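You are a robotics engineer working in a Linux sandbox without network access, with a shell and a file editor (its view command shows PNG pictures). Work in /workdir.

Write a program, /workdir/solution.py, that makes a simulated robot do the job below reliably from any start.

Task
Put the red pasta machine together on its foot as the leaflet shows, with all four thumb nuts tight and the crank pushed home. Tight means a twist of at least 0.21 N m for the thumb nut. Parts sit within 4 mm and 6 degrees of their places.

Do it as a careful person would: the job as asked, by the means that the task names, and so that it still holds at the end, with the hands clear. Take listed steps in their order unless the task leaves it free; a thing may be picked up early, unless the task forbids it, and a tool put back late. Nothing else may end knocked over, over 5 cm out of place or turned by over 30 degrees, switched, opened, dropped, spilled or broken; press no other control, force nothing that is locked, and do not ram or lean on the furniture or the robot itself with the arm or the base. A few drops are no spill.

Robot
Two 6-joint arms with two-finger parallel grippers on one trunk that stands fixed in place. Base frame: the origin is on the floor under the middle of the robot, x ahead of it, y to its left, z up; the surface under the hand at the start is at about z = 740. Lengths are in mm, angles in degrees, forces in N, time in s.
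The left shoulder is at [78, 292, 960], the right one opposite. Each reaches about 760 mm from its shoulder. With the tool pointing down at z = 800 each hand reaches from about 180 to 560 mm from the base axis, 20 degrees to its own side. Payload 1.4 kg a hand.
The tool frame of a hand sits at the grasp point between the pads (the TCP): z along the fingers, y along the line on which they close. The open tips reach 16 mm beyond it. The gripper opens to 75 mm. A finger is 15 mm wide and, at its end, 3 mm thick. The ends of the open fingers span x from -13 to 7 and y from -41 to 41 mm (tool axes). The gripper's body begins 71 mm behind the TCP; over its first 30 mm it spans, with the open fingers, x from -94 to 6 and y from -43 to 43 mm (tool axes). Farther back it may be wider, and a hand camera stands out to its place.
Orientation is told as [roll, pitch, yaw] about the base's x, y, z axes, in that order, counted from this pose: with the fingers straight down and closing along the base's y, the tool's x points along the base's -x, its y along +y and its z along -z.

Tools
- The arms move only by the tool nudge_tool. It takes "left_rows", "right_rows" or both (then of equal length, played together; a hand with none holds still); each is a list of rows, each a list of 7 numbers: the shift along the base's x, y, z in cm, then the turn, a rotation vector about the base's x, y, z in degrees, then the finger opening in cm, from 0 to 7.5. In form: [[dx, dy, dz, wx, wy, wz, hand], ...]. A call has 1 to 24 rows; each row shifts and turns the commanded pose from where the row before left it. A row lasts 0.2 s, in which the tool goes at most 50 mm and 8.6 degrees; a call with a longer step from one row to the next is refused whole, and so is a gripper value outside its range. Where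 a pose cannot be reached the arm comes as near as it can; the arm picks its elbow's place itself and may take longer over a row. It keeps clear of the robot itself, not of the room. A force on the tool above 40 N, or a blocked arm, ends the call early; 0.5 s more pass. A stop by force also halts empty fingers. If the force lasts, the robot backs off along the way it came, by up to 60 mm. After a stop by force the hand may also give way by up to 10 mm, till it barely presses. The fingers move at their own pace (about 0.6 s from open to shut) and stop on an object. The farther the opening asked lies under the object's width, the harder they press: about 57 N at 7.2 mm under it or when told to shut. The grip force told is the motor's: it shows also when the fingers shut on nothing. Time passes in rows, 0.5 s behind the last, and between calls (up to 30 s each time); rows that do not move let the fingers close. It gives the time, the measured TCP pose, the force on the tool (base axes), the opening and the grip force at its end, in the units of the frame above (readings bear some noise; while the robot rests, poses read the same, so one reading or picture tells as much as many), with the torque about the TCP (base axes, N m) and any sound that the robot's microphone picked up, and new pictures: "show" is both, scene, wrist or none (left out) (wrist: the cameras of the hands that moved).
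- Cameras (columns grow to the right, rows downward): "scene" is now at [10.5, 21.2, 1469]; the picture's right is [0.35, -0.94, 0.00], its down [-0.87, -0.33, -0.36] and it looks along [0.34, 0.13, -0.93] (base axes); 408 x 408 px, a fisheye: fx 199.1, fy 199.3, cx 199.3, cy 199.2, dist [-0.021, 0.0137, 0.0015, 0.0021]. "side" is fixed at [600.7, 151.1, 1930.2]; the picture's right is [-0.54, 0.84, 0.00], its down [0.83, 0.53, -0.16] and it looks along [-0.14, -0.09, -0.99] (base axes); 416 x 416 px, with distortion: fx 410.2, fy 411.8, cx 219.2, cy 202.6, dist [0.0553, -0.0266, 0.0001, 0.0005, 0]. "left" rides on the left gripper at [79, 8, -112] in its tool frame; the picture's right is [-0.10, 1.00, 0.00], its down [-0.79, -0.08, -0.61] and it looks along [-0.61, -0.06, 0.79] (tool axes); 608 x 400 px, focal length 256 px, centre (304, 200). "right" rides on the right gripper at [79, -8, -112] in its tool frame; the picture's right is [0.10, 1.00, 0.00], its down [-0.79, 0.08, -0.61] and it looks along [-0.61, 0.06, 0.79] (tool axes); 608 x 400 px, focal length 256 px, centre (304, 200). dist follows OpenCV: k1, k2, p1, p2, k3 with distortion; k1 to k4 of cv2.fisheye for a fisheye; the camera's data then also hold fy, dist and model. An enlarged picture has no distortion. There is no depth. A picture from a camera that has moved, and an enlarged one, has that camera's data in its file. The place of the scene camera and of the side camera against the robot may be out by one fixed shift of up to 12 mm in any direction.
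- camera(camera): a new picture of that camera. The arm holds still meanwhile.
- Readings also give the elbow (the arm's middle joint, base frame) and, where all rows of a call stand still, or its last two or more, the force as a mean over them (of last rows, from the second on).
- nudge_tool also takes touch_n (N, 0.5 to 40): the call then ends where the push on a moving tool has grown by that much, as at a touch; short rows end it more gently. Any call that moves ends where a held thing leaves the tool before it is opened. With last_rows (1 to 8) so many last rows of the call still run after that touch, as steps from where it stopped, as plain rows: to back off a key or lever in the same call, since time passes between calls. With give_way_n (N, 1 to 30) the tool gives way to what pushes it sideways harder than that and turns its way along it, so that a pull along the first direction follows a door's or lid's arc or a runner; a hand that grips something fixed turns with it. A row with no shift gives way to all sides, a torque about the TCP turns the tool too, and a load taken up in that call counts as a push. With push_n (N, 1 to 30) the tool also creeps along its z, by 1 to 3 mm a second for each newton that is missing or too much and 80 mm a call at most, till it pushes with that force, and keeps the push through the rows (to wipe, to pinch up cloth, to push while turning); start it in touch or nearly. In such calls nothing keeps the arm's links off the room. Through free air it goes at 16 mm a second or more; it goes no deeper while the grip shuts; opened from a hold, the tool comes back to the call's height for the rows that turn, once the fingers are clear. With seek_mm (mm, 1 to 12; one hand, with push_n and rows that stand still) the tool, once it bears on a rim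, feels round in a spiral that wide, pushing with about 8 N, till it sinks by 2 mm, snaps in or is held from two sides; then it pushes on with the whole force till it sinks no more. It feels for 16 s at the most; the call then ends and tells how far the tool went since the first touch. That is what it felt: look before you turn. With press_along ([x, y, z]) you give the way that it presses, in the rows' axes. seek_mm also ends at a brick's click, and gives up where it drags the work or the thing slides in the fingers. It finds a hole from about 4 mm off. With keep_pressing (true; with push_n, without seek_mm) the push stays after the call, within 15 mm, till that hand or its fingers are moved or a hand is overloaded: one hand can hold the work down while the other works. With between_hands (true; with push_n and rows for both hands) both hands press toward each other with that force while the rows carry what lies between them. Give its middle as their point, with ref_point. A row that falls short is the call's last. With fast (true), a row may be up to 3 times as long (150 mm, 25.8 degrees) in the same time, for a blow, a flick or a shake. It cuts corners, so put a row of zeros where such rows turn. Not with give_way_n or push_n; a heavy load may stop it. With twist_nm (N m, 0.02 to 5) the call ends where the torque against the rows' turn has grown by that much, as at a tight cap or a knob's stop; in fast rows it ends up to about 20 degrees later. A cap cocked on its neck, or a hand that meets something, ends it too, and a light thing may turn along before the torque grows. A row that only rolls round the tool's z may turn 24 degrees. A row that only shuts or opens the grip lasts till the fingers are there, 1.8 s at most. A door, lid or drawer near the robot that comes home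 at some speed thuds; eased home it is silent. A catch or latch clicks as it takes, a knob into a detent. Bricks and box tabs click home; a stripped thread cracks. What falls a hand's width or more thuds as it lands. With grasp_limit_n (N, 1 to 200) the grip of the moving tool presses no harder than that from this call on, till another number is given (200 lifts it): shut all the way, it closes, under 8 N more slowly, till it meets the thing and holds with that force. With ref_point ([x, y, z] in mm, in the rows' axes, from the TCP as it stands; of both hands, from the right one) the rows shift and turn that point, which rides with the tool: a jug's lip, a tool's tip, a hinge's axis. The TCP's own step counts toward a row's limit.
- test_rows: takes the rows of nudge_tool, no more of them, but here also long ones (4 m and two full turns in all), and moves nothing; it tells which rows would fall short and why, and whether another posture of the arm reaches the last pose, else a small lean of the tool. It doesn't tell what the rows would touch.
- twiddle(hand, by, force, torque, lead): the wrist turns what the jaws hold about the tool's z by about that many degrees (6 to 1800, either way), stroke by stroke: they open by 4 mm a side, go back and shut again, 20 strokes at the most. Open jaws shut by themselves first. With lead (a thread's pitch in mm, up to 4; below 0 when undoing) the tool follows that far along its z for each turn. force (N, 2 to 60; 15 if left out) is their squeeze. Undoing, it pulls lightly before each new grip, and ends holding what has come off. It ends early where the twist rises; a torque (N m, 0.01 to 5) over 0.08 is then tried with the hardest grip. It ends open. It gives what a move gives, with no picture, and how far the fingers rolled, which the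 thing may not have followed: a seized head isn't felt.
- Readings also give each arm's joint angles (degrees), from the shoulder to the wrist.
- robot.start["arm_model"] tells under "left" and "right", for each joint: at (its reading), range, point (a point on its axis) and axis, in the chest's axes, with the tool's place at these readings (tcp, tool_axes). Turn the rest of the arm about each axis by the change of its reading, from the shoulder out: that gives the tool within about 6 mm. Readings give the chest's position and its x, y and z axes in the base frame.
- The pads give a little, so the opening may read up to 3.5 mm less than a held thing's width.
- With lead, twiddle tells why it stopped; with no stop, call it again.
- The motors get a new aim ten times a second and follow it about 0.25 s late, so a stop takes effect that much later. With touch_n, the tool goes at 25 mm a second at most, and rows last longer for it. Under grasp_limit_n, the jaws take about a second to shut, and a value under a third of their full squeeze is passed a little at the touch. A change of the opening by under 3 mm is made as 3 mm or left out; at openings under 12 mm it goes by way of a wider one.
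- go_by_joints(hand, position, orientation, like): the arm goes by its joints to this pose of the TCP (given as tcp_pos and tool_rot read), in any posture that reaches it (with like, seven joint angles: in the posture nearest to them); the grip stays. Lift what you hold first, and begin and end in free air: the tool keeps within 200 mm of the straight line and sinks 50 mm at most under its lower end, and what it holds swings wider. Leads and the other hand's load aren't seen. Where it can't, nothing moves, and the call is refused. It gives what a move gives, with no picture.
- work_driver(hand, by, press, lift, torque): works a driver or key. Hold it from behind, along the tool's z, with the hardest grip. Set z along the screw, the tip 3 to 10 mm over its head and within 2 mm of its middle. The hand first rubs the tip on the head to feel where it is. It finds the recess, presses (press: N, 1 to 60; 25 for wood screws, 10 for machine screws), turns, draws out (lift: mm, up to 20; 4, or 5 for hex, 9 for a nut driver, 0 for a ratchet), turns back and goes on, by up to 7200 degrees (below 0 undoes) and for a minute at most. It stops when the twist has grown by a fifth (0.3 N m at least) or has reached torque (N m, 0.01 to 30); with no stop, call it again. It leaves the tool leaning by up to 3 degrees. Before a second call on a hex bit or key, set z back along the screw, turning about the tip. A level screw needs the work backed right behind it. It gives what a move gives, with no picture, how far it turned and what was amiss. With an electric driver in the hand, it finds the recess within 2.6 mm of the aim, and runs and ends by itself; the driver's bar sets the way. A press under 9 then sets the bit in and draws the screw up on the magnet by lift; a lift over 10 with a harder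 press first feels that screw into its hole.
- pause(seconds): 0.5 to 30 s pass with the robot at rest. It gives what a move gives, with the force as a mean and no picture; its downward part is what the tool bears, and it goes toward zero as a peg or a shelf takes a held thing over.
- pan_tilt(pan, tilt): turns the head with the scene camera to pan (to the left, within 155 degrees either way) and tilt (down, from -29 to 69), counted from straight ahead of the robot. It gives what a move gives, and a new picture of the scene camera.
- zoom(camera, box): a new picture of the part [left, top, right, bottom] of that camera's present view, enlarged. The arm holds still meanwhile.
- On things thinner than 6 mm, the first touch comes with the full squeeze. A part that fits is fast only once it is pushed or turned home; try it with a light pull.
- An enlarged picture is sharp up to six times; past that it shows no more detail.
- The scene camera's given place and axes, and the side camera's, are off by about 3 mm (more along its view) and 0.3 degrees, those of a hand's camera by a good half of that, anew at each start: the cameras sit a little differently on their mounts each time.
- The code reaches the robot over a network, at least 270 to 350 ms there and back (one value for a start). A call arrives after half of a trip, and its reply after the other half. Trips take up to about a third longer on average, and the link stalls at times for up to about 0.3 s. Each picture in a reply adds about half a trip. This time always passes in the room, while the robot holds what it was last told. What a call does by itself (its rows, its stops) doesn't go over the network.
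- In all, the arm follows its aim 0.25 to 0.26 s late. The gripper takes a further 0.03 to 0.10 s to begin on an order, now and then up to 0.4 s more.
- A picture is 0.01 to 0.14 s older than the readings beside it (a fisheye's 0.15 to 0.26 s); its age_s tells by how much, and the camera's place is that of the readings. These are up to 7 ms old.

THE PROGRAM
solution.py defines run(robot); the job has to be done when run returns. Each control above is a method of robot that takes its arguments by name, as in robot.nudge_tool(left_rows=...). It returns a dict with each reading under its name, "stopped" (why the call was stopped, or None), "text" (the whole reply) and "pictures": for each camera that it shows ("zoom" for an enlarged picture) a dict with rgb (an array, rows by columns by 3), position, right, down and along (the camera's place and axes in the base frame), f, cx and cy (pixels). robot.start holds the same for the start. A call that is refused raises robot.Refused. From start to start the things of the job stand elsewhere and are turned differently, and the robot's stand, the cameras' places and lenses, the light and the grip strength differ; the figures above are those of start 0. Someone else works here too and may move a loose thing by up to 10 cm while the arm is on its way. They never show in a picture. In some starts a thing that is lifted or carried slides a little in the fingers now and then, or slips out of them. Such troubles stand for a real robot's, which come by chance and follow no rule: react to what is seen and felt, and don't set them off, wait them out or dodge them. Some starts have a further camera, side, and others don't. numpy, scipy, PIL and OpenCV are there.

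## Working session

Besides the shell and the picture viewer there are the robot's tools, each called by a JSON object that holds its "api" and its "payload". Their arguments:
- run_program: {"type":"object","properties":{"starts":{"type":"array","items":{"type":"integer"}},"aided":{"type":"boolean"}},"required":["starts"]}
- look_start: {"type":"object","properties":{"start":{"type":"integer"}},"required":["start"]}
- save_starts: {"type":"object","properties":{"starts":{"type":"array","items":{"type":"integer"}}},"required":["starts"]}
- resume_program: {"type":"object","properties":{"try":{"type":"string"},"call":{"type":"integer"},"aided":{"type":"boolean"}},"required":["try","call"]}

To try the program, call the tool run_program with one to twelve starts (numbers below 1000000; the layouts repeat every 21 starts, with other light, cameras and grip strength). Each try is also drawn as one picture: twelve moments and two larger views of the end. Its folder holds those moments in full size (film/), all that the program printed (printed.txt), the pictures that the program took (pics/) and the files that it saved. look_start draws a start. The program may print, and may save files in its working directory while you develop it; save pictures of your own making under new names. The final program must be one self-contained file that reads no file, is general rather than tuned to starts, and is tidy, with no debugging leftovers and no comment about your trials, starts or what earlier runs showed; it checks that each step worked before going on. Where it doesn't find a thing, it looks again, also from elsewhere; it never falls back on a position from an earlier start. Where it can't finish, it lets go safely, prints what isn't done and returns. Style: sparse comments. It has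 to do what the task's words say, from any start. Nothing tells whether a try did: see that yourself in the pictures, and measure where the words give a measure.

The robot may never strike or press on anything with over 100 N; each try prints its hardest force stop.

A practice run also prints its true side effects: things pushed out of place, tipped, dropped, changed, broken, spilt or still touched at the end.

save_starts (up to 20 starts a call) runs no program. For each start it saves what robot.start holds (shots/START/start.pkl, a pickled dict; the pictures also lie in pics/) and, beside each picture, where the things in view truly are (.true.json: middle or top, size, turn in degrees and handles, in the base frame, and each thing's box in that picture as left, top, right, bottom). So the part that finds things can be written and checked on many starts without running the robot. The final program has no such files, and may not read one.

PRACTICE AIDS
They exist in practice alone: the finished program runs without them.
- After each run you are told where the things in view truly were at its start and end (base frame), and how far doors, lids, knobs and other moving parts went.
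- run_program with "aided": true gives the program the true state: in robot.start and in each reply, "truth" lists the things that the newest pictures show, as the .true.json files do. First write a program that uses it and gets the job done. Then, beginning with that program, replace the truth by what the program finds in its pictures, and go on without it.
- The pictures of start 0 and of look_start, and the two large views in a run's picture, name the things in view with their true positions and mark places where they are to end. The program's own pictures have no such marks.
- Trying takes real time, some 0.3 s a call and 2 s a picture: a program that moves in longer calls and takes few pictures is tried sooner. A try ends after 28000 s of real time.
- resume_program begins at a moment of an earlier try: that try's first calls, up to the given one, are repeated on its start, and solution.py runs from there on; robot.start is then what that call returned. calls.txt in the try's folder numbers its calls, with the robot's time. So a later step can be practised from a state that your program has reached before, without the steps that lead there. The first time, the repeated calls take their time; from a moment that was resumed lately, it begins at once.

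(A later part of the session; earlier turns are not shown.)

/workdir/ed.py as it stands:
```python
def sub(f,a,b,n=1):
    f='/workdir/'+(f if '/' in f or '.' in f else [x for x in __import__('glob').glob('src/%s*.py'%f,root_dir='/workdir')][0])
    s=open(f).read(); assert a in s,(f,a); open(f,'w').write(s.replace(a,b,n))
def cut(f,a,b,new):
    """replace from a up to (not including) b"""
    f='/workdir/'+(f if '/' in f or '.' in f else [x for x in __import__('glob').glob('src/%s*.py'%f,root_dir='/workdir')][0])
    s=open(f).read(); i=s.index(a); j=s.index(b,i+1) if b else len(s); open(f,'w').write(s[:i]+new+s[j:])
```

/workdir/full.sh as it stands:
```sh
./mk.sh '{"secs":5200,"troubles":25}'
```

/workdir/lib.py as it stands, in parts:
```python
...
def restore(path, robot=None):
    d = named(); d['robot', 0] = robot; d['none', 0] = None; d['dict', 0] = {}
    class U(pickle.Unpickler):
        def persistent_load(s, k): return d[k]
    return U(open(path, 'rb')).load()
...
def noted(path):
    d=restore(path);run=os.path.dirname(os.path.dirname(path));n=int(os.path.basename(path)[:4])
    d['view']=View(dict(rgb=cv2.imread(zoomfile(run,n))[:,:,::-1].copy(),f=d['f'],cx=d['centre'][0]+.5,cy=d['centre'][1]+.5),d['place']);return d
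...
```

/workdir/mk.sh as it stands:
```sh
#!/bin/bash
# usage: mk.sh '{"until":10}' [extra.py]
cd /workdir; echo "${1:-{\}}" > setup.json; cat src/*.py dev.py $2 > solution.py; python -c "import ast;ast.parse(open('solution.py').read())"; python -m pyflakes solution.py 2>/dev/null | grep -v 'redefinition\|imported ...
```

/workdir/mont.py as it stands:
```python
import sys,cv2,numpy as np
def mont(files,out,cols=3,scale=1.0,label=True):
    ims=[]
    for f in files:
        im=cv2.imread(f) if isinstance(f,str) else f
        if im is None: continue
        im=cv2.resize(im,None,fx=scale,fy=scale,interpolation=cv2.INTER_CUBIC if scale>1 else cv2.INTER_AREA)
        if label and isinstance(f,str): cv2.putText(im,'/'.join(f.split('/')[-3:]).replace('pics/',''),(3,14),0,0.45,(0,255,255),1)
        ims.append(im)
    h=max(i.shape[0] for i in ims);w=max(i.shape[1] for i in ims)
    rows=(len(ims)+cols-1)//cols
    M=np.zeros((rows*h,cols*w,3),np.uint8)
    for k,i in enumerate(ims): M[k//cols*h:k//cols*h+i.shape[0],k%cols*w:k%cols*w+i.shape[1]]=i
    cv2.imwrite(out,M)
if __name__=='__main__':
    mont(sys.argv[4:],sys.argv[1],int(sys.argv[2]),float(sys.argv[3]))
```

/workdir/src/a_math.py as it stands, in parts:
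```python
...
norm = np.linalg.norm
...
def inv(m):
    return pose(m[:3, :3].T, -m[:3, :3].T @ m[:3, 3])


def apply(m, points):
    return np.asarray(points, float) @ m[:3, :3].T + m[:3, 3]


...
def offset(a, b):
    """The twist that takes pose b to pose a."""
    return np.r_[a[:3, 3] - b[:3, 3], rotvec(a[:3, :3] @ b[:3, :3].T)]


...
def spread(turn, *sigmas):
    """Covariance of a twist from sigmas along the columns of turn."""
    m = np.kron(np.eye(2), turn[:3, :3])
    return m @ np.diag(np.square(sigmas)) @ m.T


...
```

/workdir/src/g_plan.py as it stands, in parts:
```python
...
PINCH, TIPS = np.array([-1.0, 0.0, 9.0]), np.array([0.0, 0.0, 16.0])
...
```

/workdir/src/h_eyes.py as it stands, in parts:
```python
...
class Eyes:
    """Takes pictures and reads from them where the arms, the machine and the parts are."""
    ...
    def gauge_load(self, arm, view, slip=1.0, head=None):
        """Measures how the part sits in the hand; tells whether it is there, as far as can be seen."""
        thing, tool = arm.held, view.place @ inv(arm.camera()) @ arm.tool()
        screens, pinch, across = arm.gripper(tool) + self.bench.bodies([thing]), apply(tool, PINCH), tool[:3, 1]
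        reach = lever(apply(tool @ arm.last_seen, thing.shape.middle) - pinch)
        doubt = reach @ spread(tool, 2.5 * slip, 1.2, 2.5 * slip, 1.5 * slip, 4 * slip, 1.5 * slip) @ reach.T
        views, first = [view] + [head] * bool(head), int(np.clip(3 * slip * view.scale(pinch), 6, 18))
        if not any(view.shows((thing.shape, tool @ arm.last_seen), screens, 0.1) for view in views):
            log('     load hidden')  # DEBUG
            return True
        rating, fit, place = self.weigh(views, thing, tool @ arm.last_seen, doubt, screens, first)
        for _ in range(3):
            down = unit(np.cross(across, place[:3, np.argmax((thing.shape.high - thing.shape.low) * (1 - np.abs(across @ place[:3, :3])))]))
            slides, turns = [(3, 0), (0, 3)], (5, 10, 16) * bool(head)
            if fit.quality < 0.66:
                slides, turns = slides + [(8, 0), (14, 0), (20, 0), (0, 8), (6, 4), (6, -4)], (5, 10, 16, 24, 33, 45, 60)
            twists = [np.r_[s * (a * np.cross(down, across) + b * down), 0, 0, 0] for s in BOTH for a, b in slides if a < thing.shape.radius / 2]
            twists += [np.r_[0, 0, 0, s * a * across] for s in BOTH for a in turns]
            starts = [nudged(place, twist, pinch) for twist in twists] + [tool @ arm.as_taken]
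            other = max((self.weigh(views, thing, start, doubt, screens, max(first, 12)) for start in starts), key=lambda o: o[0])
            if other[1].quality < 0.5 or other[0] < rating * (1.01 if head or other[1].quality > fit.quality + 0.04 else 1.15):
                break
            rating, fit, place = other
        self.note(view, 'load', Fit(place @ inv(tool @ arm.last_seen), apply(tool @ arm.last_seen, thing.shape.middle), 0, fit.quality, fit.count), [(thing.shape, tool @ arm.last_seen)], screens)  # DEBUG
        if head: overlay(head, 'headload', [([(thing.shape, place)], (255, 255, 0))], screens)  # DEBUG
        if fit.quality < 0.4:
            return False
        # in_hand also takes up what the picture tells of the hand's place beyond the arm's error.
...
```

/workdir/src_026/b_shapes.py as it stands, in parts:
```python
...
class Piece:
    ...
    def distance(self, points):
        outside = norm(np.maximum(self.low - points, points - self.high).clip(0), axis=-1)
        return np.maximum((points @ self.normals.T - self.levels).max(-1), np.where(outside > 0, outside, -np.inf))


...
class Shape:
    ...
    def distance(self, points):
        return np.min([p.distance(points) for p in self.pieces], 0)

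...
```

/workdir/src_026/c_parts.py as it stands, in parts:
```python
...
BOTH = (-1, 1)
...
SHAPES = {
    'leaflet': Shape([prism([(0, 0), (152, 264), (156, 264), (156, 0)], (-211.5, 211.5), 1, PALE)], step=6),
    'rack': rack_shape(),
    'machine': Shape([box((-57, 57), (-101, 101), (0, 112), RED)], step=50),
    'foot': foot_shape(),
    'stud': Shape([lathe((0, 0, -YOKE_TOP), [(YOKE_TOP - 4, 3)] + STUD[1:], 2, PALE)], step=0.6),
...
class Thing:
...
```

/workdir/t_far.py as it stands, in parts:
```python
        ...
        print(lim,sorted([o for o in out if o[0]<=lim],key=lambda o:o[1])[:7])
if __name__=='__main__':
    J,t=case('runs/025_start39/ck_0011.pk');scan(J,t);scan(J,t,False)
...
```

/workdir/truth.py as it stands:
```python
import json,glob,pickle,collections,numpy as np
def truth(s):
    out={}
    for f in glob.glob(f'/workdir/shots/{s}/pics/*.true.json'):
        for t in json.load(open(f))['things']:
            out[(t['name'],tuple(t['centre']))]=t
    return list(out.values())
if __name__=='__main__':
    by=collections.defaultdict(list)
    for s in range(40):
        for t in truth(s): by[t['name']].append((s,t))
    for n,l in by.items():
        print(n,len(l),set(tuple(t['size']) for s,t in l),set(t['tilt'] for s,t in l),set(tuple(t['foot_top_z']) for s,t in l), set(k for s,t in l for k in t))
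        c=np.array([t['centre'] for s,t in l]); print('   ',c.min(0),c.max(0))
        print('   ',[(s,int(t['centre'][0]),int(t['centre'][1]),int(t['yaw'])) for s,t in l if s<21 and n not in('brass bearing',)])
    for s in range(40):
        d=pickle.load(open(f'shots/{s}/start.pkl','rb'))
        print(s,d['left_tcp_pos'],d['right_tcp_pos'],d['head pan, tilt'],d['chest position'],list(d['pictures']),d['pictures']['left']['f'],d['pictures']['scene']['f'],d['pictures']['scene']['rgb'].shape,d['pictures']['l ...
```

```bash
cd /workdir; python mont.py v/a.png 3 1 runs/030_start60/n/{0041_look,0045_load,0048_load,0055_spot,0058_spot}.jpg runs/030_start39/n/*_load.jpg; for s in 39 18 47; do grep -E "load|set down" runs/030_start$s/log.txt | cut -c1-120; done
```

```text
  29    57      load [ 1.71  0.27 -0.39  0.1   1.49  0.64] q 0.82 n 1331
  32    66      load [ 0.38  0.72  1.26 -1.1   0.21  0.13] q 0.83 n 1406
  33    70    set down at [ 1.12 -2.09  4.29 -0.89 -0.05  0.2 ]
  52   104      load [ 7.16 -0.81 -2.45  1.63 -2.07  1.99] q 0.89 n 711
  56   119      load [-0.19  0.9  -1.81  0.8   0.5  -0.1 ] q 0.87 n 658
  57   122    set down at [-1.72 -1.34  5.29  0.09  0.52  0.22]
  29    58      load [ 2.06 -0.03 -0.35 -0.59  1.52  0.02] q 0.81 n 1330
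  32    70      load [ 0.61 -0.86  1.28  0.69  0.89  0.06] q 0.82 n 1400
  33    73    set down at [-0.14  0.05  2.23  0.34 -0.13 -0.03]
  52   112      load [-4.1   2.81  0.8   2.52 -1.88  3.02] q 0.89 n 736
  55   122      load [  4.25  -1.92 -12.2   -2.33  -4.7   -0.05] q 0.90 n 887
  56   126    set down at [ 0.94 -1.28 -1.64 -0.08 -0.37  0.22]
  34    71      load [ 0.93 -2.07 -0.13 -0.61 -3.58 -3.97] q 0.90 n 329
  37    79      load [ 0.36 -0.3  -1.63  0.39  0.1   0.06] q 0.87 n 368
  38    82    set down at [ 1.46 -1.64  2.12 -0.17 -0.56  0.16]
  54   117      load [ 2.55 -0.44 -6.48 -1.1   1.09  0.75] q 0.88 n 1264
  57   128      load [-0.3   0.24  0.27  0.26 -0.09 -0.09] q 0.85 n 1475
  58   131    set down at [ 1.17  1.65  6.01  0.62 -0.43 -0.36]
```

View /workdir/v/a.png

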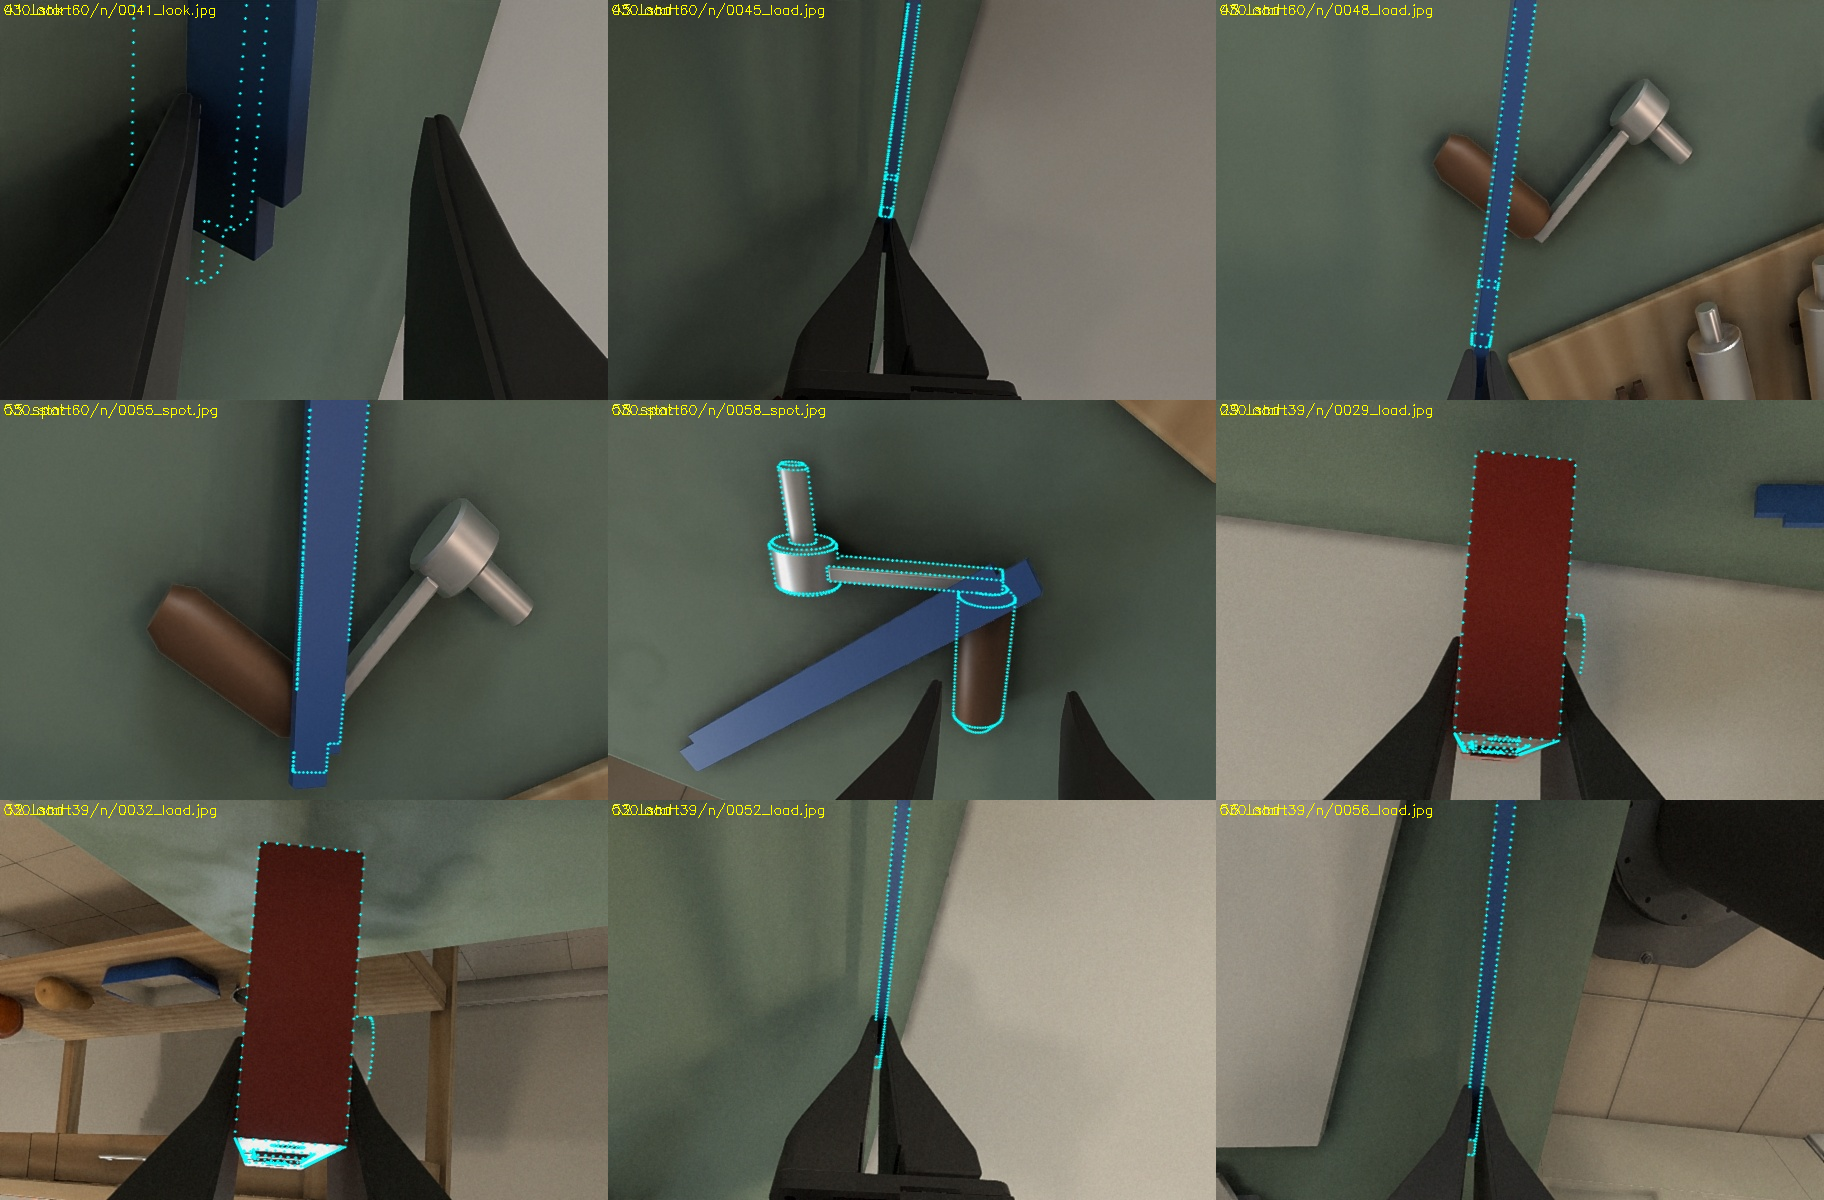

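```bash
cd /workdir; cat dev.py | sed -n 1,140p | cut -c1-220; ls t_*.py | tr '\n' ' '
```

```text
# ---- development harness (not part of the final program)
import os, pickle, time, traceback, json
np.set_printoptions(precision=2, suppress=True, linewidth=220)
LOG = open('log.txt', 'w')
CLOCK = {'t': 0.0, 'n': 0, 'pic': 0}
def log(*a): print('%4d %5.0f' % (CLOCK['n'], CLOCK['t']), *a, file=LOG, flush=True)
def lean(T): return round(angle(T[:3, 2], -UP))
class Done(Exception): pass
class Counted:
    def __init__(self, robot): self._r, self.start, self.Refused = robot, robot.start, robot.Refused
    def __getattr__(self, name):
        def call(**k):
            cpu = time.process_time() - CLOCK.get('cpu', time.process_time()); CLOCK['sum'] = CLOCK.get('sum', 0) + cpu
            if cpu > 1.5: log('      cpu %.1f' % cpu)
            try: r = getattr(self._r, name)(**k)
            except self.Refused as e: log('REFUSED', name, e); raise
            finally: CLOCK['cpu'] = time.process_time()
            if CLOCK['t'] - CLOCK.setdefault('t0', CLOCK['t']) > SETUP.get('secs', 1e9): raise Done()
            CLOCK['n'] += 1; CLOCK['t'] = r.get('time_s', CLOCK['t'])
            odd = [l for l in r['text'].split('\n') if l.split(':')[0] not in KEYS and 'joints allow' not in l and 'mean force' not in l and 'truth' not in l and 'stops so far' not in l] if name != 'zoom' else []
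            if r.get('stopped') or (odd and name not in ('pan_tilt',)): log('  TEXT', r.get('stopped'), odd)
            if r.get('truth'):
                CLOCK['truth'] = r['truth']['things'] if isinstance(r['truth'], dict) else r['truth']
                with open('truth.pk', 'ab') as f: pickle.dump((CLOCK['n'], CLOCK['truth']), f)
            return r
        return call
KEYS = {h + '_' + k for h in SIDES for k in ('tcp_pos', 'tool_rot', 'contact_force', 'wrist_torque', 'gripper_width', 'grip_force', 'joint angles', 'elbow')} | {'time_s', 'chest position', 'chest axes', 'head pan, tilt',
def overlay(view, tag, sets, screens):
    os.makedirs('n', exist_ok=True); im = view.rgb[:, :, ::-1].copy()
    for bodies, col in sets:
        for p in view.edges(bodies, screens)[1]: cv2.circle(im, tuple((p * 8).astype(int)), 6, col, -1, cv2.LINE_AA, 3)
    CLOCK['pic'] += 1; cv2.putText(im, '%d %s' % (CLOCK['n'], tag), (3, 14), 0, 0.5, (0, 255, 255), 1); cv2.imwrite('n/%04d_%s.jpg' % (CLOCK['n'], tag), im)
def dump(view, tag, **k):
    os.makedirs('n', exist_ok=True)
    save('n/%04d_%s.pk' % (CLOCK['n'], tag), dict(jpg=cv2.imencode('.png', view.rgb)[1] if False else None, f=view.f, centre=view.centre, place=view.place, **k))
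def note(self, view, tag, fit, bodies, screens):
    log('    ', tag, fit.twist, 'q %.2f n %d' % (fit.quality, fit.count))
    overlay(view, tag, [([(s, fit.motion @ p) for s, p in bodies], (255, 255, 0))], screens)
    dump(view, tag, bodies=bodies, screens=screens, motion=fit.motion)
def note_sighting(self, view, thing, seen, screens):
    log('     spot', [(offset(s.place, thing.place), 'agree %.2f q %.2f shown %.2f' % (s.agreement, s.quality, s.shown)) for s in seen[:1]])
    overlay(view, 'spot', [([(thing.shape, s.place)], (255, 255, 0)) for s in seen[:1]] or [([thing.body()], (0, 0, 255))], screens)
    dump(view, 'spot', bodies=[thing.body()], screens=screens, motion=seen[0].place @ inv(thing.place) if seen else np.eye(4))
Eyes.note, Eyes.note_sighting = note, note_sighting
def note_look(self, arm):
    if SETUP.get('looks'):
        overlay(self.look(arm, apply(arm.tool(), [(0, -20, 16), (0, 20, 16), (-30, 0, 30)]), 12), 'look', [([t.body() for t in self.bench.things if t.kind == 'scraper'], (255, 255, 0))], arm.gripper())
Eyes.note_look = note_look
_send = Arm.send
def send(self, aims, *a, **k):
    q0 = self.q
    try: return _send(self, aims, *a, **k)
    finally:
        import inspect; fr = inspect.currentframe().f_back
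        with open('moves.pk', 'ab') as f: pickle.dump(dict(n=CLOCK['n'], side=self.side, q0=q0, aims=np.array(aims), q=self.q, by=fr.f_code.co_name, free=fr.f_locals.get('free'), held=self.held.kind if self.held else Non
Arm.send = send
def named():
    d = {('shape', k): v for k, v in SHAPES.items()}; d.update({('finger', k): v for k, v in FINGERS.items()}); d['rail', 0] = RAIL
    d.update({('class', k): v for k, v in globals().items() if isinstance(v, type) and v.__module__ == Job.__module__}); return d
def save(path, what):
    ids = {id(v): k for k, v in named().items()}
    class P(pickle.Pickler):
        def persistent_id(s, o): return ('robot', 0) if isinstance(o, Counted) else ('none', 0) if isinstance(o, Sighting) else ('dict', 0) if isinstance(o, dict) and any(isinstance(v, Grasps) for v in o.values()) else i
    with open(path, 'wb') as f: P(f).dump(what)
def restore(path, robot=None):
    d = named(); d['robot', 0] = robot; d['none', 0] = None; d['dict', 0] = {}
    class U(pickle.Unpickler):
        def persistent_load(s, k): return d[k]
    return U(open(path, 'rb')).load()
def checkpoint(self):
    save('ck_%04d.pk' % CLOCK['n'], self); log('CHECKPOINT', len(self.to_do)); print(CLOCK['n'], CLOCK['t'], file=open('cks.txt', 'a'))
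    if len(self.to_do) <= SETUP.get('until', -1): raise Done()
Job.checkpoint = checkpoint
START = int(os.getcwd().split('start')[-1].split('_')[0])
def slots(*kinds): return [s for step in STEPS for s in step if s[0] in kinds]
SETUP = json.load(open('/workdir/setup.json')) if os.path.exists('/workdir/setup.json') else {}
def run(robot):
    robot = Counted(robot); t0 = time.time()
    try:
        if robot.start['time_s'] > 0:
            import glob
            found = [l.split() + [f] for f in sorted(glob.glob('/workdir/runs/*_start%d/cks.txt' % START)) for l in open(f)]
            n, t, f = min(found[::-1], key=lambda c: abs(float(c[1]) - robot.start['time_s']))
            CLOCK['n'] = int(n); CLOCK['t'] = robot.start['time_s']; log('from', f, n, t)
            job = restore(f.replace('cks.txt', 'ck_%04d.pk' % int(n)), robot); job.__dict__.setdefault('placed', None); job.__dict__.setdefault('unfound', []); job.bench.__dict__.setdefault('phantoms', []); [a.__dict__.s
            job.eyes.arms = job.arms
            if not hasattr(job.eyes, 'whole'): job.eyes.whole = robot.pan_tilt(pan=0, tilt=55)['pictures']['scene']
            for t in job.bench.things: t.__dict__.setdefault('upset', False); t.__dict__.setdefault('evidence', np.zeros((2, 2)))
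            for a in job.arms: log('resumed', a.name, solve(a.side, a.read_tool(robot.start)) - a.q)
        else:
            job = Job(robot); job.begin()
        (globals()[SETUP['call_fn']] if SETUP.get('call_fn') else Job.work)(job)
        job.finish(); log('FINISHED')
    except Done: log('DONE')
    except Exception: log(traceback.format_exc()); print(traceback.format_exc().split('\n')[-2][:100])
    try: job.checkpoint()
    except Exception: pass
    print('left', len(job.to_do), 'calls', CLOCK['n'], 'sim', round(CLOCK['t']), 'real', round(time.time() - t0), 'cpu', round(CLOCK.get('sum', 0)))
def true_of(name, near):
    ts = [t for t in CLOCK.get('truth') or [] if name in t['name']] if isinstance(CLOCK.get('truth'), list) else []
    t = min(ts, key=lambda t: norm(np.array(t['centre']) - near), default=None)
    return t and {k: t[k] for k in ('centre', 'yaw', 'tilt') if k in t}
t_ab.py t_anchor.py t_back.py t_behind.py t_bias.py t_body.py t_cal.py t_dirs.py t_drag.py t_end.py t_end2.py t_f18.py t_far.py t_fetch.py t_first.py t_flat.py t_fr.py t_graze.py t_ho.py t_l10.py t_load.py t_low.py t_map.py t_mock.py t_mv.py t_peck.py t_plan.py t_reach.py t_slide.py t_spot.py t_survey.py t_time.py t_top.py t_tr.py t_unp.py t_x.py t_yoke.py 
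```

```bash
cd /workdir; export OMP_NUM_THREADS=1 OPENBLAS_NUM_THREADS=1; cat t_load.py | head -30; cat > t_l2.py <<'E'
from lib import *
def replay(path,slip):
    d=noted(path);view=d['view'];shape,start=d['bodies'][0];screens=d['screens']
    tool=screens[2][1];kind=[k for k,v in SHAPES.items() if v is shape][0]
    width=norm((screens[0][1]-screens[1][1])[:3,3])
    class A:
        pass
    a=A();a.held=Thing(kind,start);a.camera=lambda:view.place;a.tool=lambda:tool;a.gripper=lambda t=None:screens[:3];a.last_seen=a.as_taken=inv(tool)@start;a.carry=lambda:0;a.width=width
    class B:
        def bodies(s,but): return screens[3:]
    E=Eyes(None,B(),[]);E.note=lambda *a:0
    w=E.weigh
    def weigh(*x,**k):
        r=w(*x,**k);o=offset(inv(tool)@r[2],inv(tool)@start)
        pads=[shape.distance(apply(inv(r[2])@tool,[(x,s*width/2,z) for x in (5,-1,-6) for z in (15,9,0,-10)])).min() for s in BOTH]
        if V: print('%.0f q %.2f n %d'%(r[0],r[1].quality,r[1].count),'turn',o[3:].round(),'pinch',apply(inv(r[2])@tool,PINCH).round(1),np.round(pads,1))
        return r
    E.weigh=weigh
    E.gauge_load(a,view,slip);print('=>',apply(inv(a.last_seen),PINCH),offset(a.last_seen,inv(tool)@start)[3:])
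V=1
if __name__=='__main__': replay('runs/030_start60/n/0045_load.pk',1.5+52/25)
E
python t_l2.py
```

```text
from lib import *
import collections
E_=Eyes.__new__(Eyes);stat=collections.defaultdict(list);shown=[]
for run in sys.argv[1:]:
  for f in sorted(glob.glob('runs/%s/n/*_load.pk'%run)):
    d=noted(f);v=d['view'];(sh,pl),=d['bodies'];sc=d['screens'];kind=[k for k in SHAPES if SHAPES[k] is sh][0]
    if kind in END_ON: continue
    t=Thing(kind,pl);tool=sc[2][1];pinch=apply(tool,PINCH);reach=lever(apply(pl,sh.middle)-pinch);doubt=reach@spread(tool,2.5,1.2,2.5,1.5,4,1.5)@reach.T
    old=d['motion']@pl;r0,f0,p0=E_.weigh([v],t,old,doubt,sc,5)
    across=tool[:3,1];down=unit(np.cross(across,pl[:3,np.argmax((sh.high-sh.low)*(1-np.abs(across@pl[:3,:3])))]));side=np.cross(down,across)
    res=[E_.weigh([v],t,pl,doubt,sc,18)]+[E_.weigh([v],t,nudged(old,np.r_[s*3*w,0,0,0]),doubt,sc,12) for w in (down,side) for s in BOTH]
    k=int(np.argmax([r[0] for r in res]));r1,f1,p1=res[k];dd=offset(p1,p0);dm=norm(apply(p1,sh.middle)-apply(p0,sh.middle))
    better=f1.quality>f0.quality+0.04 and r1>r0
    stat[kind].append((f0.quality,better,better and res[0][1].quality>f1.quality-0.02))
    if better: print(f[5:],kind,'q %.2f>%.2f r %.2f'%(f0.quality,f1.quality,r1/r0),k,'d %.1f %.1f'%(dm,norm(dd[3:])))
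for k,s in stat.items(): s=np.array(s);print(k,len(s),np.percentile(s[:,0],(5,25,50,75)),s[:,1:].sum(0))
462 q 0.61 n 693 turn [ -2. -55.   2.] pinch [  0.8 -80.1 -12.3] [2.5 2.6]
1052 q 0.84 n 741 turn [ -3. -37.   3.] pinch [  1.4 -83.7 -18.3] [7.4 7.5]
1074 q 0.84 n 739 turn [ -3. -37.   3.] pinch [  1.5 -83.7 -17.3] [6.6 6.8]
1029 q 0.81 n 797 turn [ -3. -36.   2.] pinch [  1.4 -77.  -18.1] [0.4 2. ]
738 q 0.80 n 548 turn [ -4. -41.   3.] pinch [  1.3 -75.1 -21.4] [3.1 3.8]
741 q 0.80 n 565 turn [ -4. -32.   2.] pinch [  1.2 -73.  -14.9] [-0.9  1.9]
1096 q 0.83 n 740 turn [ -3. -37.   3.] pinch [  1.4 -83.7 -16.6] [6.  6.2]
1058 q 0.81 n 792 turn [ -3. -36.   3.] pinch [  1.5 -77.2 -16.9] [0.5 2. ]
1005 q 0.82 n 763 turn [ -3. -29.   2.] pinch [  1.3 -82.4 -11.8] [1.  1.6]
1040 q 0.84 n 717 turn [ -3. -34.   2.] pinch [  1.3 -88.2 -14.4] [6.5 6.5]
1017 q 0.84 n 721 turn [ -4. -33.   2.] pinch [  1.2 -89.3 -16.7] [8.6 8.7]
1029 q 0.85 n 688 turn [ -3. -38.   3.] pinch [  1.5 -89.9 -20. ] [12.2 12.2]
1023 q 0.86 n 671 turn [ -3. -37.   3.] pinch [  1.5 -92.6 -19.1] [13.2 13.2]
918 q 0.84 n 603 turn [ -3. -45.   3.] pinch [  1.9 -97.  -27.4] [23.3 23.3]
984 q 0.84 n 709 turn [ -3. -38.   3.] pinch [  1.4 -87.8 -20.6] [11.3 11.4]
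997 q 0.83 n 706 turn [ -3. -40.   3.] pinch [  1.3 -88.9 -21.7] [13.1 13.2]
1028 q 0.82 n 718 turn [ -4. -34.   2.] pinch [  1.2 -87.6 -17.1] [7.9 8. ]
1091 q 0.83 n 741 turn [ -3. -41.   3.] pinch [  1.3 -83.5 -20.5] [8.8 8.8]
825 q 0.68 n 749 turn [ -3. -70.   3.] pinch [  0.9 -69.6 -16.6] [5.2 5.3]
818 q 0.69 n 664 turn [ -2. -74.   3.] pinch [  1.1 -71.6 -17.3] [8.5 8.6]
828 q 0.71 n 604 turn [ -2. -79.   4.] pinch [  1.2 -67.5 -19.3] [10.2 10.3]
688 q 0.70 n 499 turn [ -3. -86.   3.] pinch [  0.8 -70.1 -13.6] [7.  7.1]
565 q 0.72 n 360 turn [ -2. -95.   3.] pinch [  0.6 -73.7 -12.2] [5.7 5.6]
329 q 0.75 n 176 turn [  -3. -111.    3.] pinch [  0.3 -73.3  -8.8] [1. 1.]
1020 q 0.85 n 732 turn [ -3. -30.   2.] pinch [  1.3 -86.2 -12.5] [3.1 3.2]
955 q 0.82 n 766 turn [ -3. -34.   2.] pinch [  1.4 -81.8 -18.1] [4.7 5. ]
886 q 0.82 n 768 turn [ -4. -29.   2.] pinch [  1.2 -80.1 -14.6] [1.3 2.2]
618 q 0.82 n 532 turn [ -4. -32.   2.] pinch [  1.3 -79.3 -16.6] [1.4 2.3]
572 q 0.83 n 522 turn [ -4. -24.   2.] pinch [  1.2 -81.3 -10.1] [-0.7  1.1]
507 q 0.87 n 520 turn [-5.  0.  0.] pinch [  0.6 -75.9   0.5] [-1.6 -0.1]
223 q 0.63 n 773 turn [ 9. -4.  1.] pinch [  3.1 -80.7  -8.7] [-0.7 -0.6]
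462 q 0.61 n 693 turn [ -2. -55.   2.] pinch [  0.8 -80.1 -12.3] [2.5 2.6]
635 q 0.82 n 533 turn [ -3. -33.   2.] pinch [  1.5 -78.8 -17.4] [1.2 2.3]
641 q 0.86 n 482 turn [ -4. -28.   2.] pinch [  1.2 -87.3 -13.3] [4.2 4.3]
851 q 0.86 n 707 turn [ -4. -25.   2.] pinch [  1.1 -89.3 -12.2] [5. 5.]
626 q 0.86 n 490 turn [ -4. -28.   2.] pinch [  0.9 -87.1 -13.9] [4.4 4.5]
462 q 0.61 n 693 turn [ -2. -55.   2.] pinch [  0.8 -80.1 -12.3] [2.5 2.6]
=> [  1.44 -83.75 -16.65] [ -3.1  -36.93   2.57]
```

```bash
cd /workdir; export OMP_NUM_THREADS=1 OPENBLAS_NUM_THREADS=1; cat > t_l3.py <<'E'
from lib import *
stat=collections.defaultdict(list)
for f in sorted(glob.glob('runs/02[4-9]_*/n/*_load.pk')+glob.glob('runs/030_*/n/*_load.pk')):
    d=restore(f);(sh,pl),=d['bodies'];sc=d['screens'];kind=[k for k in SHAPES if SHAPES[k] is sh][0]
    tool=sc[2][1];w=norm((sc[0][1]-sc[1][1])[:3,3]);p=d['motion']@pl
    g=max(sh.distance(apply(inv(p)@tool,[(-1,s*w/2,z) for z in (15,9,3)])).min() for s in BOTH)
    stat[kind].append(g)
    if g>4.5: print(f[5:],kind,'%.1f'%g,apply(inv(p)@tool,PINCH),w.round(1))
for k,s in stat.items(): print(k,len(s),np.percentile(s,(50,90,99,100)))
E
python t_l3.py | tail -60
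```

```text
024_start22/n/0142_load.pk chute 5.1 [ 0.12  4.59 14.74] 51.5
024_start22/n/0145_load.pk chute 5.1 [ 0.12  4.59 14.74] 51.5
024_start22/n/0149_load.pk chute 6.8 [  0.51 -10.59  17.02] 51.5
024_start33/n/0306_load.pk scraper 8.8 [-0.34 21.27 29.63] 3.0
025_start42/n/0461_load.pk bearing 4.6 [ 0.66  5.76 13.9 ] 29.1
029_start39/n/0074_load.pk scraper 15.7 [  1.74 -89.47 -16.39] 2.8
029_start39/n/0077_load.pk scraper 12.8 [  1.31 -91.13  -9.98] 2.8
030_start60/n/0045_load.pk scraper 22.2 [  1.49 -85.82 -25.14] 2.8
030_start60/n/0048_load.pk scraper 24.2 [  0.71 -87.41 -27.04] 2.8
dial frame 61 [0.08 0.33 0.47 0.49]
crank frame 86 [0.15 0.4  1.93 2.02]
chute 54 [0.08 0.47 5.89 6.8 ]
hopper 26 [-0.05  1.58  1.61  1.62]
bearing 148 [0.14 0.63 3.19 4.56]
scraper 190 [-0.16  0.51 16.42 24.23]
roller 58 [0.2  1.13 1.46 1.47]
yoke 68 [0.29 0.84 1.07 1.08]
nut 143 [-0.12  1.03  1.46  1.55]
crank 26 [0.72 1.88 1.92 1.92]
```

```bash
cd /workdir; export OMP_NUM_THREADS=1 OPENBLAS_NUM_THREADS=1; cp -r src src_030; python - <<'E'
from ed import *
sub('h_',"""        doubt = reach @ spread(tool, 2.5 * slip, 1.2, 2.5 * slip, 1.5 * slip, 4 * slip, 1.5 * slip) @ reach.T
""","""        swing = 4 * (min(slip, 1.2) if thing.kind == 'scraper' else slip)
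        doubt = reach @ spread(tool, 2.5 * slip, 1.2, 2.5 * slip, 1.5 * slip, swing, 1.5 * slip) @ reach.T
""")
sub('h_',"""        rating, fit, place = self.weigh(views, thing, tool @ arm.last_seen, doubt, screens, first)
""","""        pads = apply(tool, [(-1, s * arm.width / 2, z) for s in BOTH for z in (15, 9, 3)])

        def rated(start, reach):
            rating, fit, place = self.weigh(views, thing, start, doubt, screens, reach)
            loose = thing.shape.distance(apply(inv(place), pads)).reshape(2, 3).min(1).max()
            return rating / (1 + (max(loose, 0) / 6) ** 4), fit, place

        rating, fit, place = rated(tool @ arm.last_seen, first)
""")
sub('h_',"other = max((self.weigh(views, thing, start, doubt, screens, max(first, 12)) for start in starts), key=lambda o: o[0])","other = max((rated(start, max(first, 12)) for start in starts), key=lambda o: o[0])")
E
cat > t_l4.py <<'E'
import t_l2
from t_l2 import *
t_l2.V=0
for f in ('030_start60/n/0045','029_start39/n/0074','030_start39/n/0052','030_start18/n/0052','030_start47/n/0034','028_start39/n/0053','028_start18/n/0053','028_start47/n/0035','029_start47/n/0035'):
    g=sorted(glob.glob('runs/'+f[:-4]+'*_load.pk'),key=lambda p:abs(int(p[-12:-8])-int(f[-4:])))[0]
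    print(g,end=' ');replay(g,3.6)
t_l2.V=1;replay('runs/030_start60/n/0045_load.pk',3.6)
E
python t_l4.py
```

```text
runs/030_start60/n/0045_load.pk => [  0.72 -72.84   5.66] [-3.55  4.85 -0.07]
runs/029_start39/n/0074_load.pk => [  1.16 -71.41   7.98] [-2.06  3.96 -0.29]
runs/030_start39/n/0052_load.pk => [  0.79 -66.27  19.8 ] [-2.34  1.93 -0.19]
runs/030_start18/n/0052_load.pk => [  0.52 -69.83  12.73] [-2.39  3.36 -0.21]
runs/030_start47/n/0034_load.pk => [ 0.43 62.29 16.51] [-2.29 -3.96  0.17]
runs/028_start39/n/0053_load.pk => [  1.04 -74.2    9.97] [-2.24  2.77 -0.12]
runs/028_start18/n/0053_load.pk => [  0.72 -70.66  10.44] [-4.54  5.92 -0.04]
runs/028_start47/n/0035_load.pk => [ 0.57 65.73  8.82] [-4.3   8.01 -0.32]
runs/029_start47/n/0035_load.pk => [ 0.67 69.94 19.18] [-4.31  0.46 -0.04]
536 q 0.85 n 523 turn [0. 2. 0.] pinch [  1.7 -69.    2.4] [-1.7  1. ]
734 q 0.88 n 723 turn [-4.  5. -0.] pinch [  0.7 -72.8   5.7] [-1.3  0. ]
734 q 0.88 n 719 turn [-4.  5. -0.] pinch [  0.7 -73.    5.5] [-1.3  0.1]
520 q 0.87 n 508 turn [-3.  4. -0.] pinch [  0.8 -73.4   4.9] [-1.5  0.2]
520 q 0.87 n 510 turn [-3.  4. -0.] pinch [  0.8 -73.5   4.9] [-1.5  0.2]
536 q 0.85 n 523 turn [0. 2. 0.] pinch [  1.7 -69.    2.4] [-1.7  1. ]
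722 q 0.89 n 711 turn [-3.  7. -0.] pinch [  0.7 -76.9   8.8] [-1.3 -0.3]
718 q 0.89 n 703 turn [-4.  7. -0.] pinch [  0.7 -77.    8.6] [-1.3 -0.3]
508 q 0.88 n 500 turn [-3.  7. -0.] pinch [  0.8 -77.5   8.1] [-1.4 -0.1]
510 q 0.88 n 500 turn [-6.  7. -0.] pinch [  0.4 -77.6   8. ] [-1.1 -0.8]
536 q 0.85 n 523 turn [0. 2. 0.] pinch [  1.7 -69.    2.4] [-1.7  1. ]
=> [  0.72 -72.84   5.66] [-3.55  4.85 -0.07]
```

```bash
cd /workdir; export OMP_NUM_THREADS=1 OPENBLAS_NUM_THREADS=1; cp -r src src_031; ./full.sh; cat t_mock.py | head -40; timeout 200 python t_mock.py 2>&1 | tail -5
```

```text
from lib import *
def log(*a): print(*a)
class R:
    class Refused(Exception): pass
    def reply(s, name):
        a = A[name]; T = s.T[name]; q = solve(a.side, T)
        return {name+'_tool_rot': Rotation.from_matrix(T[:3,:3]@DOWN).as_euler('xyz',degrees=True), name+'_tcp_pos': T[:3,3], name+'_gripper_width': max(s.w, 27), name+'_contact_force': [0,0,0],
                name+'_wrist_torque': [0,0,0.1+0.4*(s.w<1 and s.n>60)], name+'_joint angles': np.insert(q,2,0), 'text': '', 'stopped': None}
    def nudge_tool(s, **k):
        name = 'left' if 'left_rows' in k else 'right'; s.n += 1
        for r in k[name+'_rows']: s.T[name] = nudged(s.T[name], np.array(r[:6])*ROW_UNITS); s.w = r[6]*10
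        return s.reply(name)
    def go_by_joints(s, hand, position, orientation, like):
        s.T[hand] = pose(Rotation.from_euler('xyz', orientation, degrees=True).as_matrix()@DOWN, position); return s.reply(hand)
r = R(); r.n = 0; r.w = 75
job = restore(sys.argv[1], r); A = {a.name: a for a in job.arms}; r.T = {a.name: a.command for a in job.arms}
Eyes.gauge_nut = Eyes.anchor = Eyes.look = lambda *a, **k: True
job.hands.gauged = set(job.arms)
print(job.placed and job.placed.kind, job.to_do[0]); job.hands.screw_down(job.placed, job.seat(job.to_do[0]))
t = job.placed; t.fitted = False; job.placed = None; job.mount('nut', job.seat(job.to_do[0])); print(job.placed is t)
for t in job.bench.things:
    if t.fitted: print(t.kind, misfit(t, t.place))
Traceback (most recent call last):
  File "/workdir/t_mock.py", line 16, in <module>
    job = restore(sys.argv[1], r); A = {a.name: a for a in job.arms}; r.T = {a.name: a.command for a in job.arms}
                  ~~~~~~~~^^^
IndexError: list index out of range
bash: ./full.sh: Permission denied
```

```bash
cd /workdir; bash full.sh; cat setup.json; tail -3 solution.py | cut -c1-100
```

```text
{"secs":5200,"troubles":25}
    ts = [t for t in CLOCK.get('truth') or [] if name in t['name']] if isinstance(CLOCK.get('truth')
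    t = min(ts, key=lambda t: norm(np.array(t['centre']) - near), default=None)
    return t and {k: t[k] for k in ('centre', 'yaw', 'tilt') if k in t}
```

{"api": "run_program", "payload": {"starts": [67,68,71,72]}}

```text
start 67: the program ran to its end; ended at 2347 s after 1061 calls; force stops 0; side effects: none; picture: runs/031_start67/film.png
truly, at the start (base frame, mm): dial side frame middle [459.0, 165.0, 771.0], turned -177.0 degrees; crank side frame middle [563.0, -275.0, 771.0], turned -98.0 degrees; dough chute middle [349.0, 84.0, 758.0], turned 70.0 degrees; scraper middle [588.0, -173.0, 747.0], turned -29.0 degrees; steel roller middle [281.0, -128.0, 752.0], turned 92.0 degrees; yoke middle [465.0, 520.0, 760.0], turned 101.0 degrees; scraper middle [566.0, -415.0, 747.0], turned 6.0 degrees; steel roller middle [388.0, -250.0, 760.0], turned -90.0 degrees; yoke middle [561.0, 145.0, 760.0], turned 73.0 degrees; brass bearing middle [608.0, 325.0, 755.0], turned -67.0 degrees; brass bearing middle [479.0, 434.0, 755.0], turned -173.0 degrees; brass bearing middle [498.0, 265.0, 755.0], turned -33.0 degrees; brass bearing middle [531.0, 404.0, 755.0], turned 25.0 degrees; hopper middle [367.0, 366.0, 758.0], turned -83.0 degrees; crank middle [366.0, -426.0, 750.0], turned -77.0 degrees; thumb nut middle [571.0, -352.0, 748.0], turned 6.0 degrees
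truly, at the end (base frame, mm): dial side frame middle [514.0, 94.0, 819.0], turned -90.0 degrees; crank side frame middle [514.0, -94.0, 819.0], turned -90.0 degrees; dough chute middle [514.0, 1.0, 806.0], turned -90.0 degrees; scraper middle [501.0, 1.0, 835.0], turned 90.0 degrees; steel roller middle [527.0, 1.0, 856.0], turned 90.0 degrees; yoke middle [514.0, 87.0, 870.0], turned 91.0 degrees; scraper middle [528.0, -1.0, 835.0], turned 90.0 degrees; steel roller middle [501.0, 0.0, 856.0], turned 90.0 degrees; yoke middle [514.0, -88.0, 870.0], turned 90.0 degrees; brass bearing middle [528.0, -87.0, 855.0], turned -90.0 degrees; brass bearing middle [500.0, 88.0, 855.0], turned 90.0 degrees; brass bearing middle [527.0, 88.0, 855.0], turned -90.0 degrees; brass bearing middle [501.0, -88.0, 855.0], turned -90.0 degrees; hopper middle [515.0, 0.0, 892.0], turned -90.0 degrees; crank middle [515.0, -132.0, 787.0], turned -90.0 degrees; thumb nut middle [558.0, 87.0, 890.0], turned -39.0 degrees
left 0 calls 1061 sim 2347 real 3530 cpu 117

start 68: the program ran to its end; ended at 2382 s after 1081 calls; force stops 0; side effects: none; picture: runs/031_start68/film.png
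truly, at the start (base frame, mm): dial side frame middle [720.0, -44.0, 771.0], turned -121.0 degrees; crank side frame middle [542.0, -499.0, 771.0], turned 4.0 degrees; dough chute middle [350.0, -2.0, 758.0], turned 14.0 degrees; scraper middle [746.0, -167.0, 747.0], turned -48.0 degrees; steel roller middle [305.0, -204.0, 752.0], turned -95.0 degrees; yoke middle [520.0, 216.0, 760.0], turned -25.0 degrees; scraper middle [537.0, -195.0, 754.0], turned 159.0 degrees; steel roller middle [411.0, -232.0, 760.0], turned -96.0 degrees; yoke middle [337.0, 187.0, 760.0], turned 173.0 degrees; brass bearing middle [504.0, 499.0, 755.0], turned 14.0 degrees; brass bearing middle [585.0, 117.0, 755.0], turned -174.0 degrees; brass bearing middle [578.0, 320.0, 755.0], turned 129.0 degrees; brass bearing middle [432.0, 326.0, 755.0], turned -100.0 degrees; hopper middle [417.0, 199.0, 758.0], turned 79.0 degrees; crank middle [451.0, -425.0, 750.0], turned -103.0 degrees; thumb nut middle [695.0, -319.0, 748.0], turned -46.0 degrees
truly, at the end (base frame, mm): dial side frame middle [514.0, 93.0, 819.0], turned -90.0 degrees; crank side frame middle [515.0, -93.0, 819.0], turned -90.0 degrees; dough chute middle [515.0, 1.0, 806.0], turned -90.0 degrees; scraper middle [528.0, 0.0, 835.0], turned 90.0 degrees; steel roller middle [528.0, 0.0, 856.0], turned -90.0 degrees; yoke middle [514.0, 86.0, 870.0], turned 90.0 degrees; scraper middle [501.0, 1.0, 835.0], turned -90.0 degrees; steel roller middle [501.0, -2.0, 856.0], turned -89.0 degrees; yoke middle [515.0, -88.0, 870.0], turned 90.0 degrees; brass bearing middle [500.0, 87.0, 855.0], turned -90.0 degrees; brass bearing middle [502.0, -87.0, 855.0], turned -90.0 degrees; brass bearing middle [528.0, 88.0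, 855.0], turned 90.0 degrees; brass bearing middle [528.0, -87.0, 855.0], turned -90.0 degrees; hopper middle [515.0, 0.0, 892.0], turned 90.0 degrees; crank middle [515.0, -131.0, 788.0], turned -90.0 degrees; thumb nut middle [472.0, -87.0, 890.0], turned -4.0 degrees
left 0 calls 1081 sim 2382 real 3592 cpu 111

start 71: the program ran to its end; ended at 2359 s after 1080 calls; force stops 0; side effects: none; picture: runs/031_start71/film.png
truly, at the start (base frame, mm): dial side frame middle [474.0, 198.0, 771.0], turned -116.0 degrees; crank side frame middle [716.0, -306.0, 771.0], turned 63.0 degrees; dough chute middle [402.0, 18.0, 758.0], turned 89.0 degrees; scraper middle [425.0, -270.0, 755.0], turned -89.0 degrees; steel roller middle [325.0, -271.0, 760.0], turned -89.0 degrees; yoke middle [359.0, 397.0, 760.0], turned -179.0 degrees; scraper middle [462.0, -269.0, 755.0], turned -89.0 degrees; steel roller middle [699.0, -153.0, 752.0], turned -6.0 degrees; yoke middle [538.0, 327.0, 760.0], turned 82.0 degrees; brass bearing middle [560.0, 123.0, 755.0], turned 21.0 degrees; brass bearing middle [529.0, 415.0, 755.0], turned -151.0 degrees; brass bearing middle [530.0, 473.0, 755.0], turned 144.0 degrees; brass bearing middle [591.0, 475.0, 755.0], turned 123.0 degrees; hopper middle [347.0, 209.0, 758.0], turned -79.0 degrees; crank middle [510.0, -441.0, 750.0], turned -98.0 degrees; thumb nut middle [622.0, 6.0, 748.0], turned 29.0 degrees
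truly, at the end (base frame, mm): dial side frame middle [514.0, 93.0, 819.0], turned -90.0 degrees; crank side frame middle [516.0, -93.0, 819.0], turned -91.0 degrees; dough chute middle [515.0, 0.0, 806.0], turned -90.0 degrees; scraper middle [502.0, 1.0, 835.0], turned -90.0 degrees; steel roller middle [529.0, 1.0, 856.0], turned 90.0 degrees; yoke middle [514.0, 86.0, 870.0], turned 90.0 degrees; scraper middle [529.0, 1.0, 835.0], turned -90.0 degrees; steel roller middle [501.0, 1.0, 856.0], turned 91.0 degrees; yoke middle [514.0, -88.0, 870.0], turned 90.0 degrees; brass bearing middle [529.0, -88.0, 855.0], turned -90.0 degrees; brass bearing middle [500.0, 88.0, 855.0], turned -90.0 degrees; brass bearing middle [528.0, 88.0, 855.0], turned 90.0 degrees; brass bearing middle [502.0, -87.0, 855.0], turned 91.0 degrees; hopper middle [347.0, 209.0, 758.0], turned -79.0 degrees; crank middle [510.0, -441.0, 750.0], turned -98.0 degrees; thumb nut middle [622.0, 6.0, 748.0], turned 29.0 degrees
<run_path>.Trouble: no nut can be reached
left 3 calls 1080 sim 2355 real 3773 cpu 317

start 72: the program ran to its end; ended at 2152 s after 1067 calls; force stops 0; side effects: none; picture: runs/031_start72/film.png
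truly, at the start (base frame, mm): dial side frame middle [530.0, 46.0, 771.0], turned 104.0 degrees; crank side frame middle [546.0, -459.0, 771.0], turned -177.0 degrees; dough chute middle [353.0, -87.0, 758.0], turned 1.0 degrees; scraper middle [642.0, -153.0, 747.0], turned -74.0 degrees; steel roller middle [330.0, -455.0, 757.0], turned 82.0 degrees; yoke middle [549.0, 147.0, 760.0], turned -96.0 degrees; scraper middle [470.0, -311.0, 755.0], turned -91.0 degrees; steel roller middle [386.0, -309.0, 760.0], turned -91.0 degrees; yoke middle [317.0, 104.0, 760.0], turned -30.0 degrees; brass bearing middle [547.0, 267.0, 755.0], turned -93.0 degrees; brass bearing middle [524.0, 233.0, 755.0], turned -177.0 degrees; brass bearing middle [317.0, 11.0, 755.0], turned -55.0 degrees; brass bearing middle [577.0, 366.0, 755.0], turned 141.0 degrees; hopper middle [447.0, 217.0, 758.0], turned -91.0 degrees; crank middle [462.0, -508.0, 750.0], turned -79.0 degrees; thumb nut middle [538.0, -254.0, 748.0], turned -47.0 degrees
truly, at the end (base frame, mm): dial side frame middle [514.0, -8.0, 819.0], turned -90.0 degrees; crank side frame middle [514.0, -193.0, 819.0], turned -90.0 degrees; dough chute middle [515.0, -100.0, 806.0], turned -90.0 degrees; scraper middle [528.0, -100.0, 835.0], turned -90.0 degrees; steel roller middle [501.0, -100.0, 856.0], turned -90.0 degrees; yoke middle [514.0, -14.0, 870.0], turned -90.0 degrees; scraper middle [501.0, -100.0, 835.0], turned -90.0 degrees; steel roller middle [528.0, -100.0, 856.0], turned 90.0 degrees; yoke middle [514.0, -188.0, 870.0], turned -90.0 degrees; brass bearing middle [528.0, -14.0, 855.0], turned -90.0 degrees; brass bearing middle [501.0, -187.0, 855.0], turned -90.0 degrees; brass bearing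 middle [527.0, -188.0, 855.0], turned -90.0 degrees; brass bearing middle [501.0, -14.0, 855.0], turned 90.0 degrees; hopper middle [447.0, 217.0, 758.0], turned -91.0 degrees; crank middle [462.0, -508.0, 750.0], turned -79.0 degrees; thumb nut middle [613.0, -117.0, 753.0], turned 103.0 degrees
<run_path>.Trouble: no nut can be reached
left 3 calls 1067 sim 2148 real 3131 cpu 233
```

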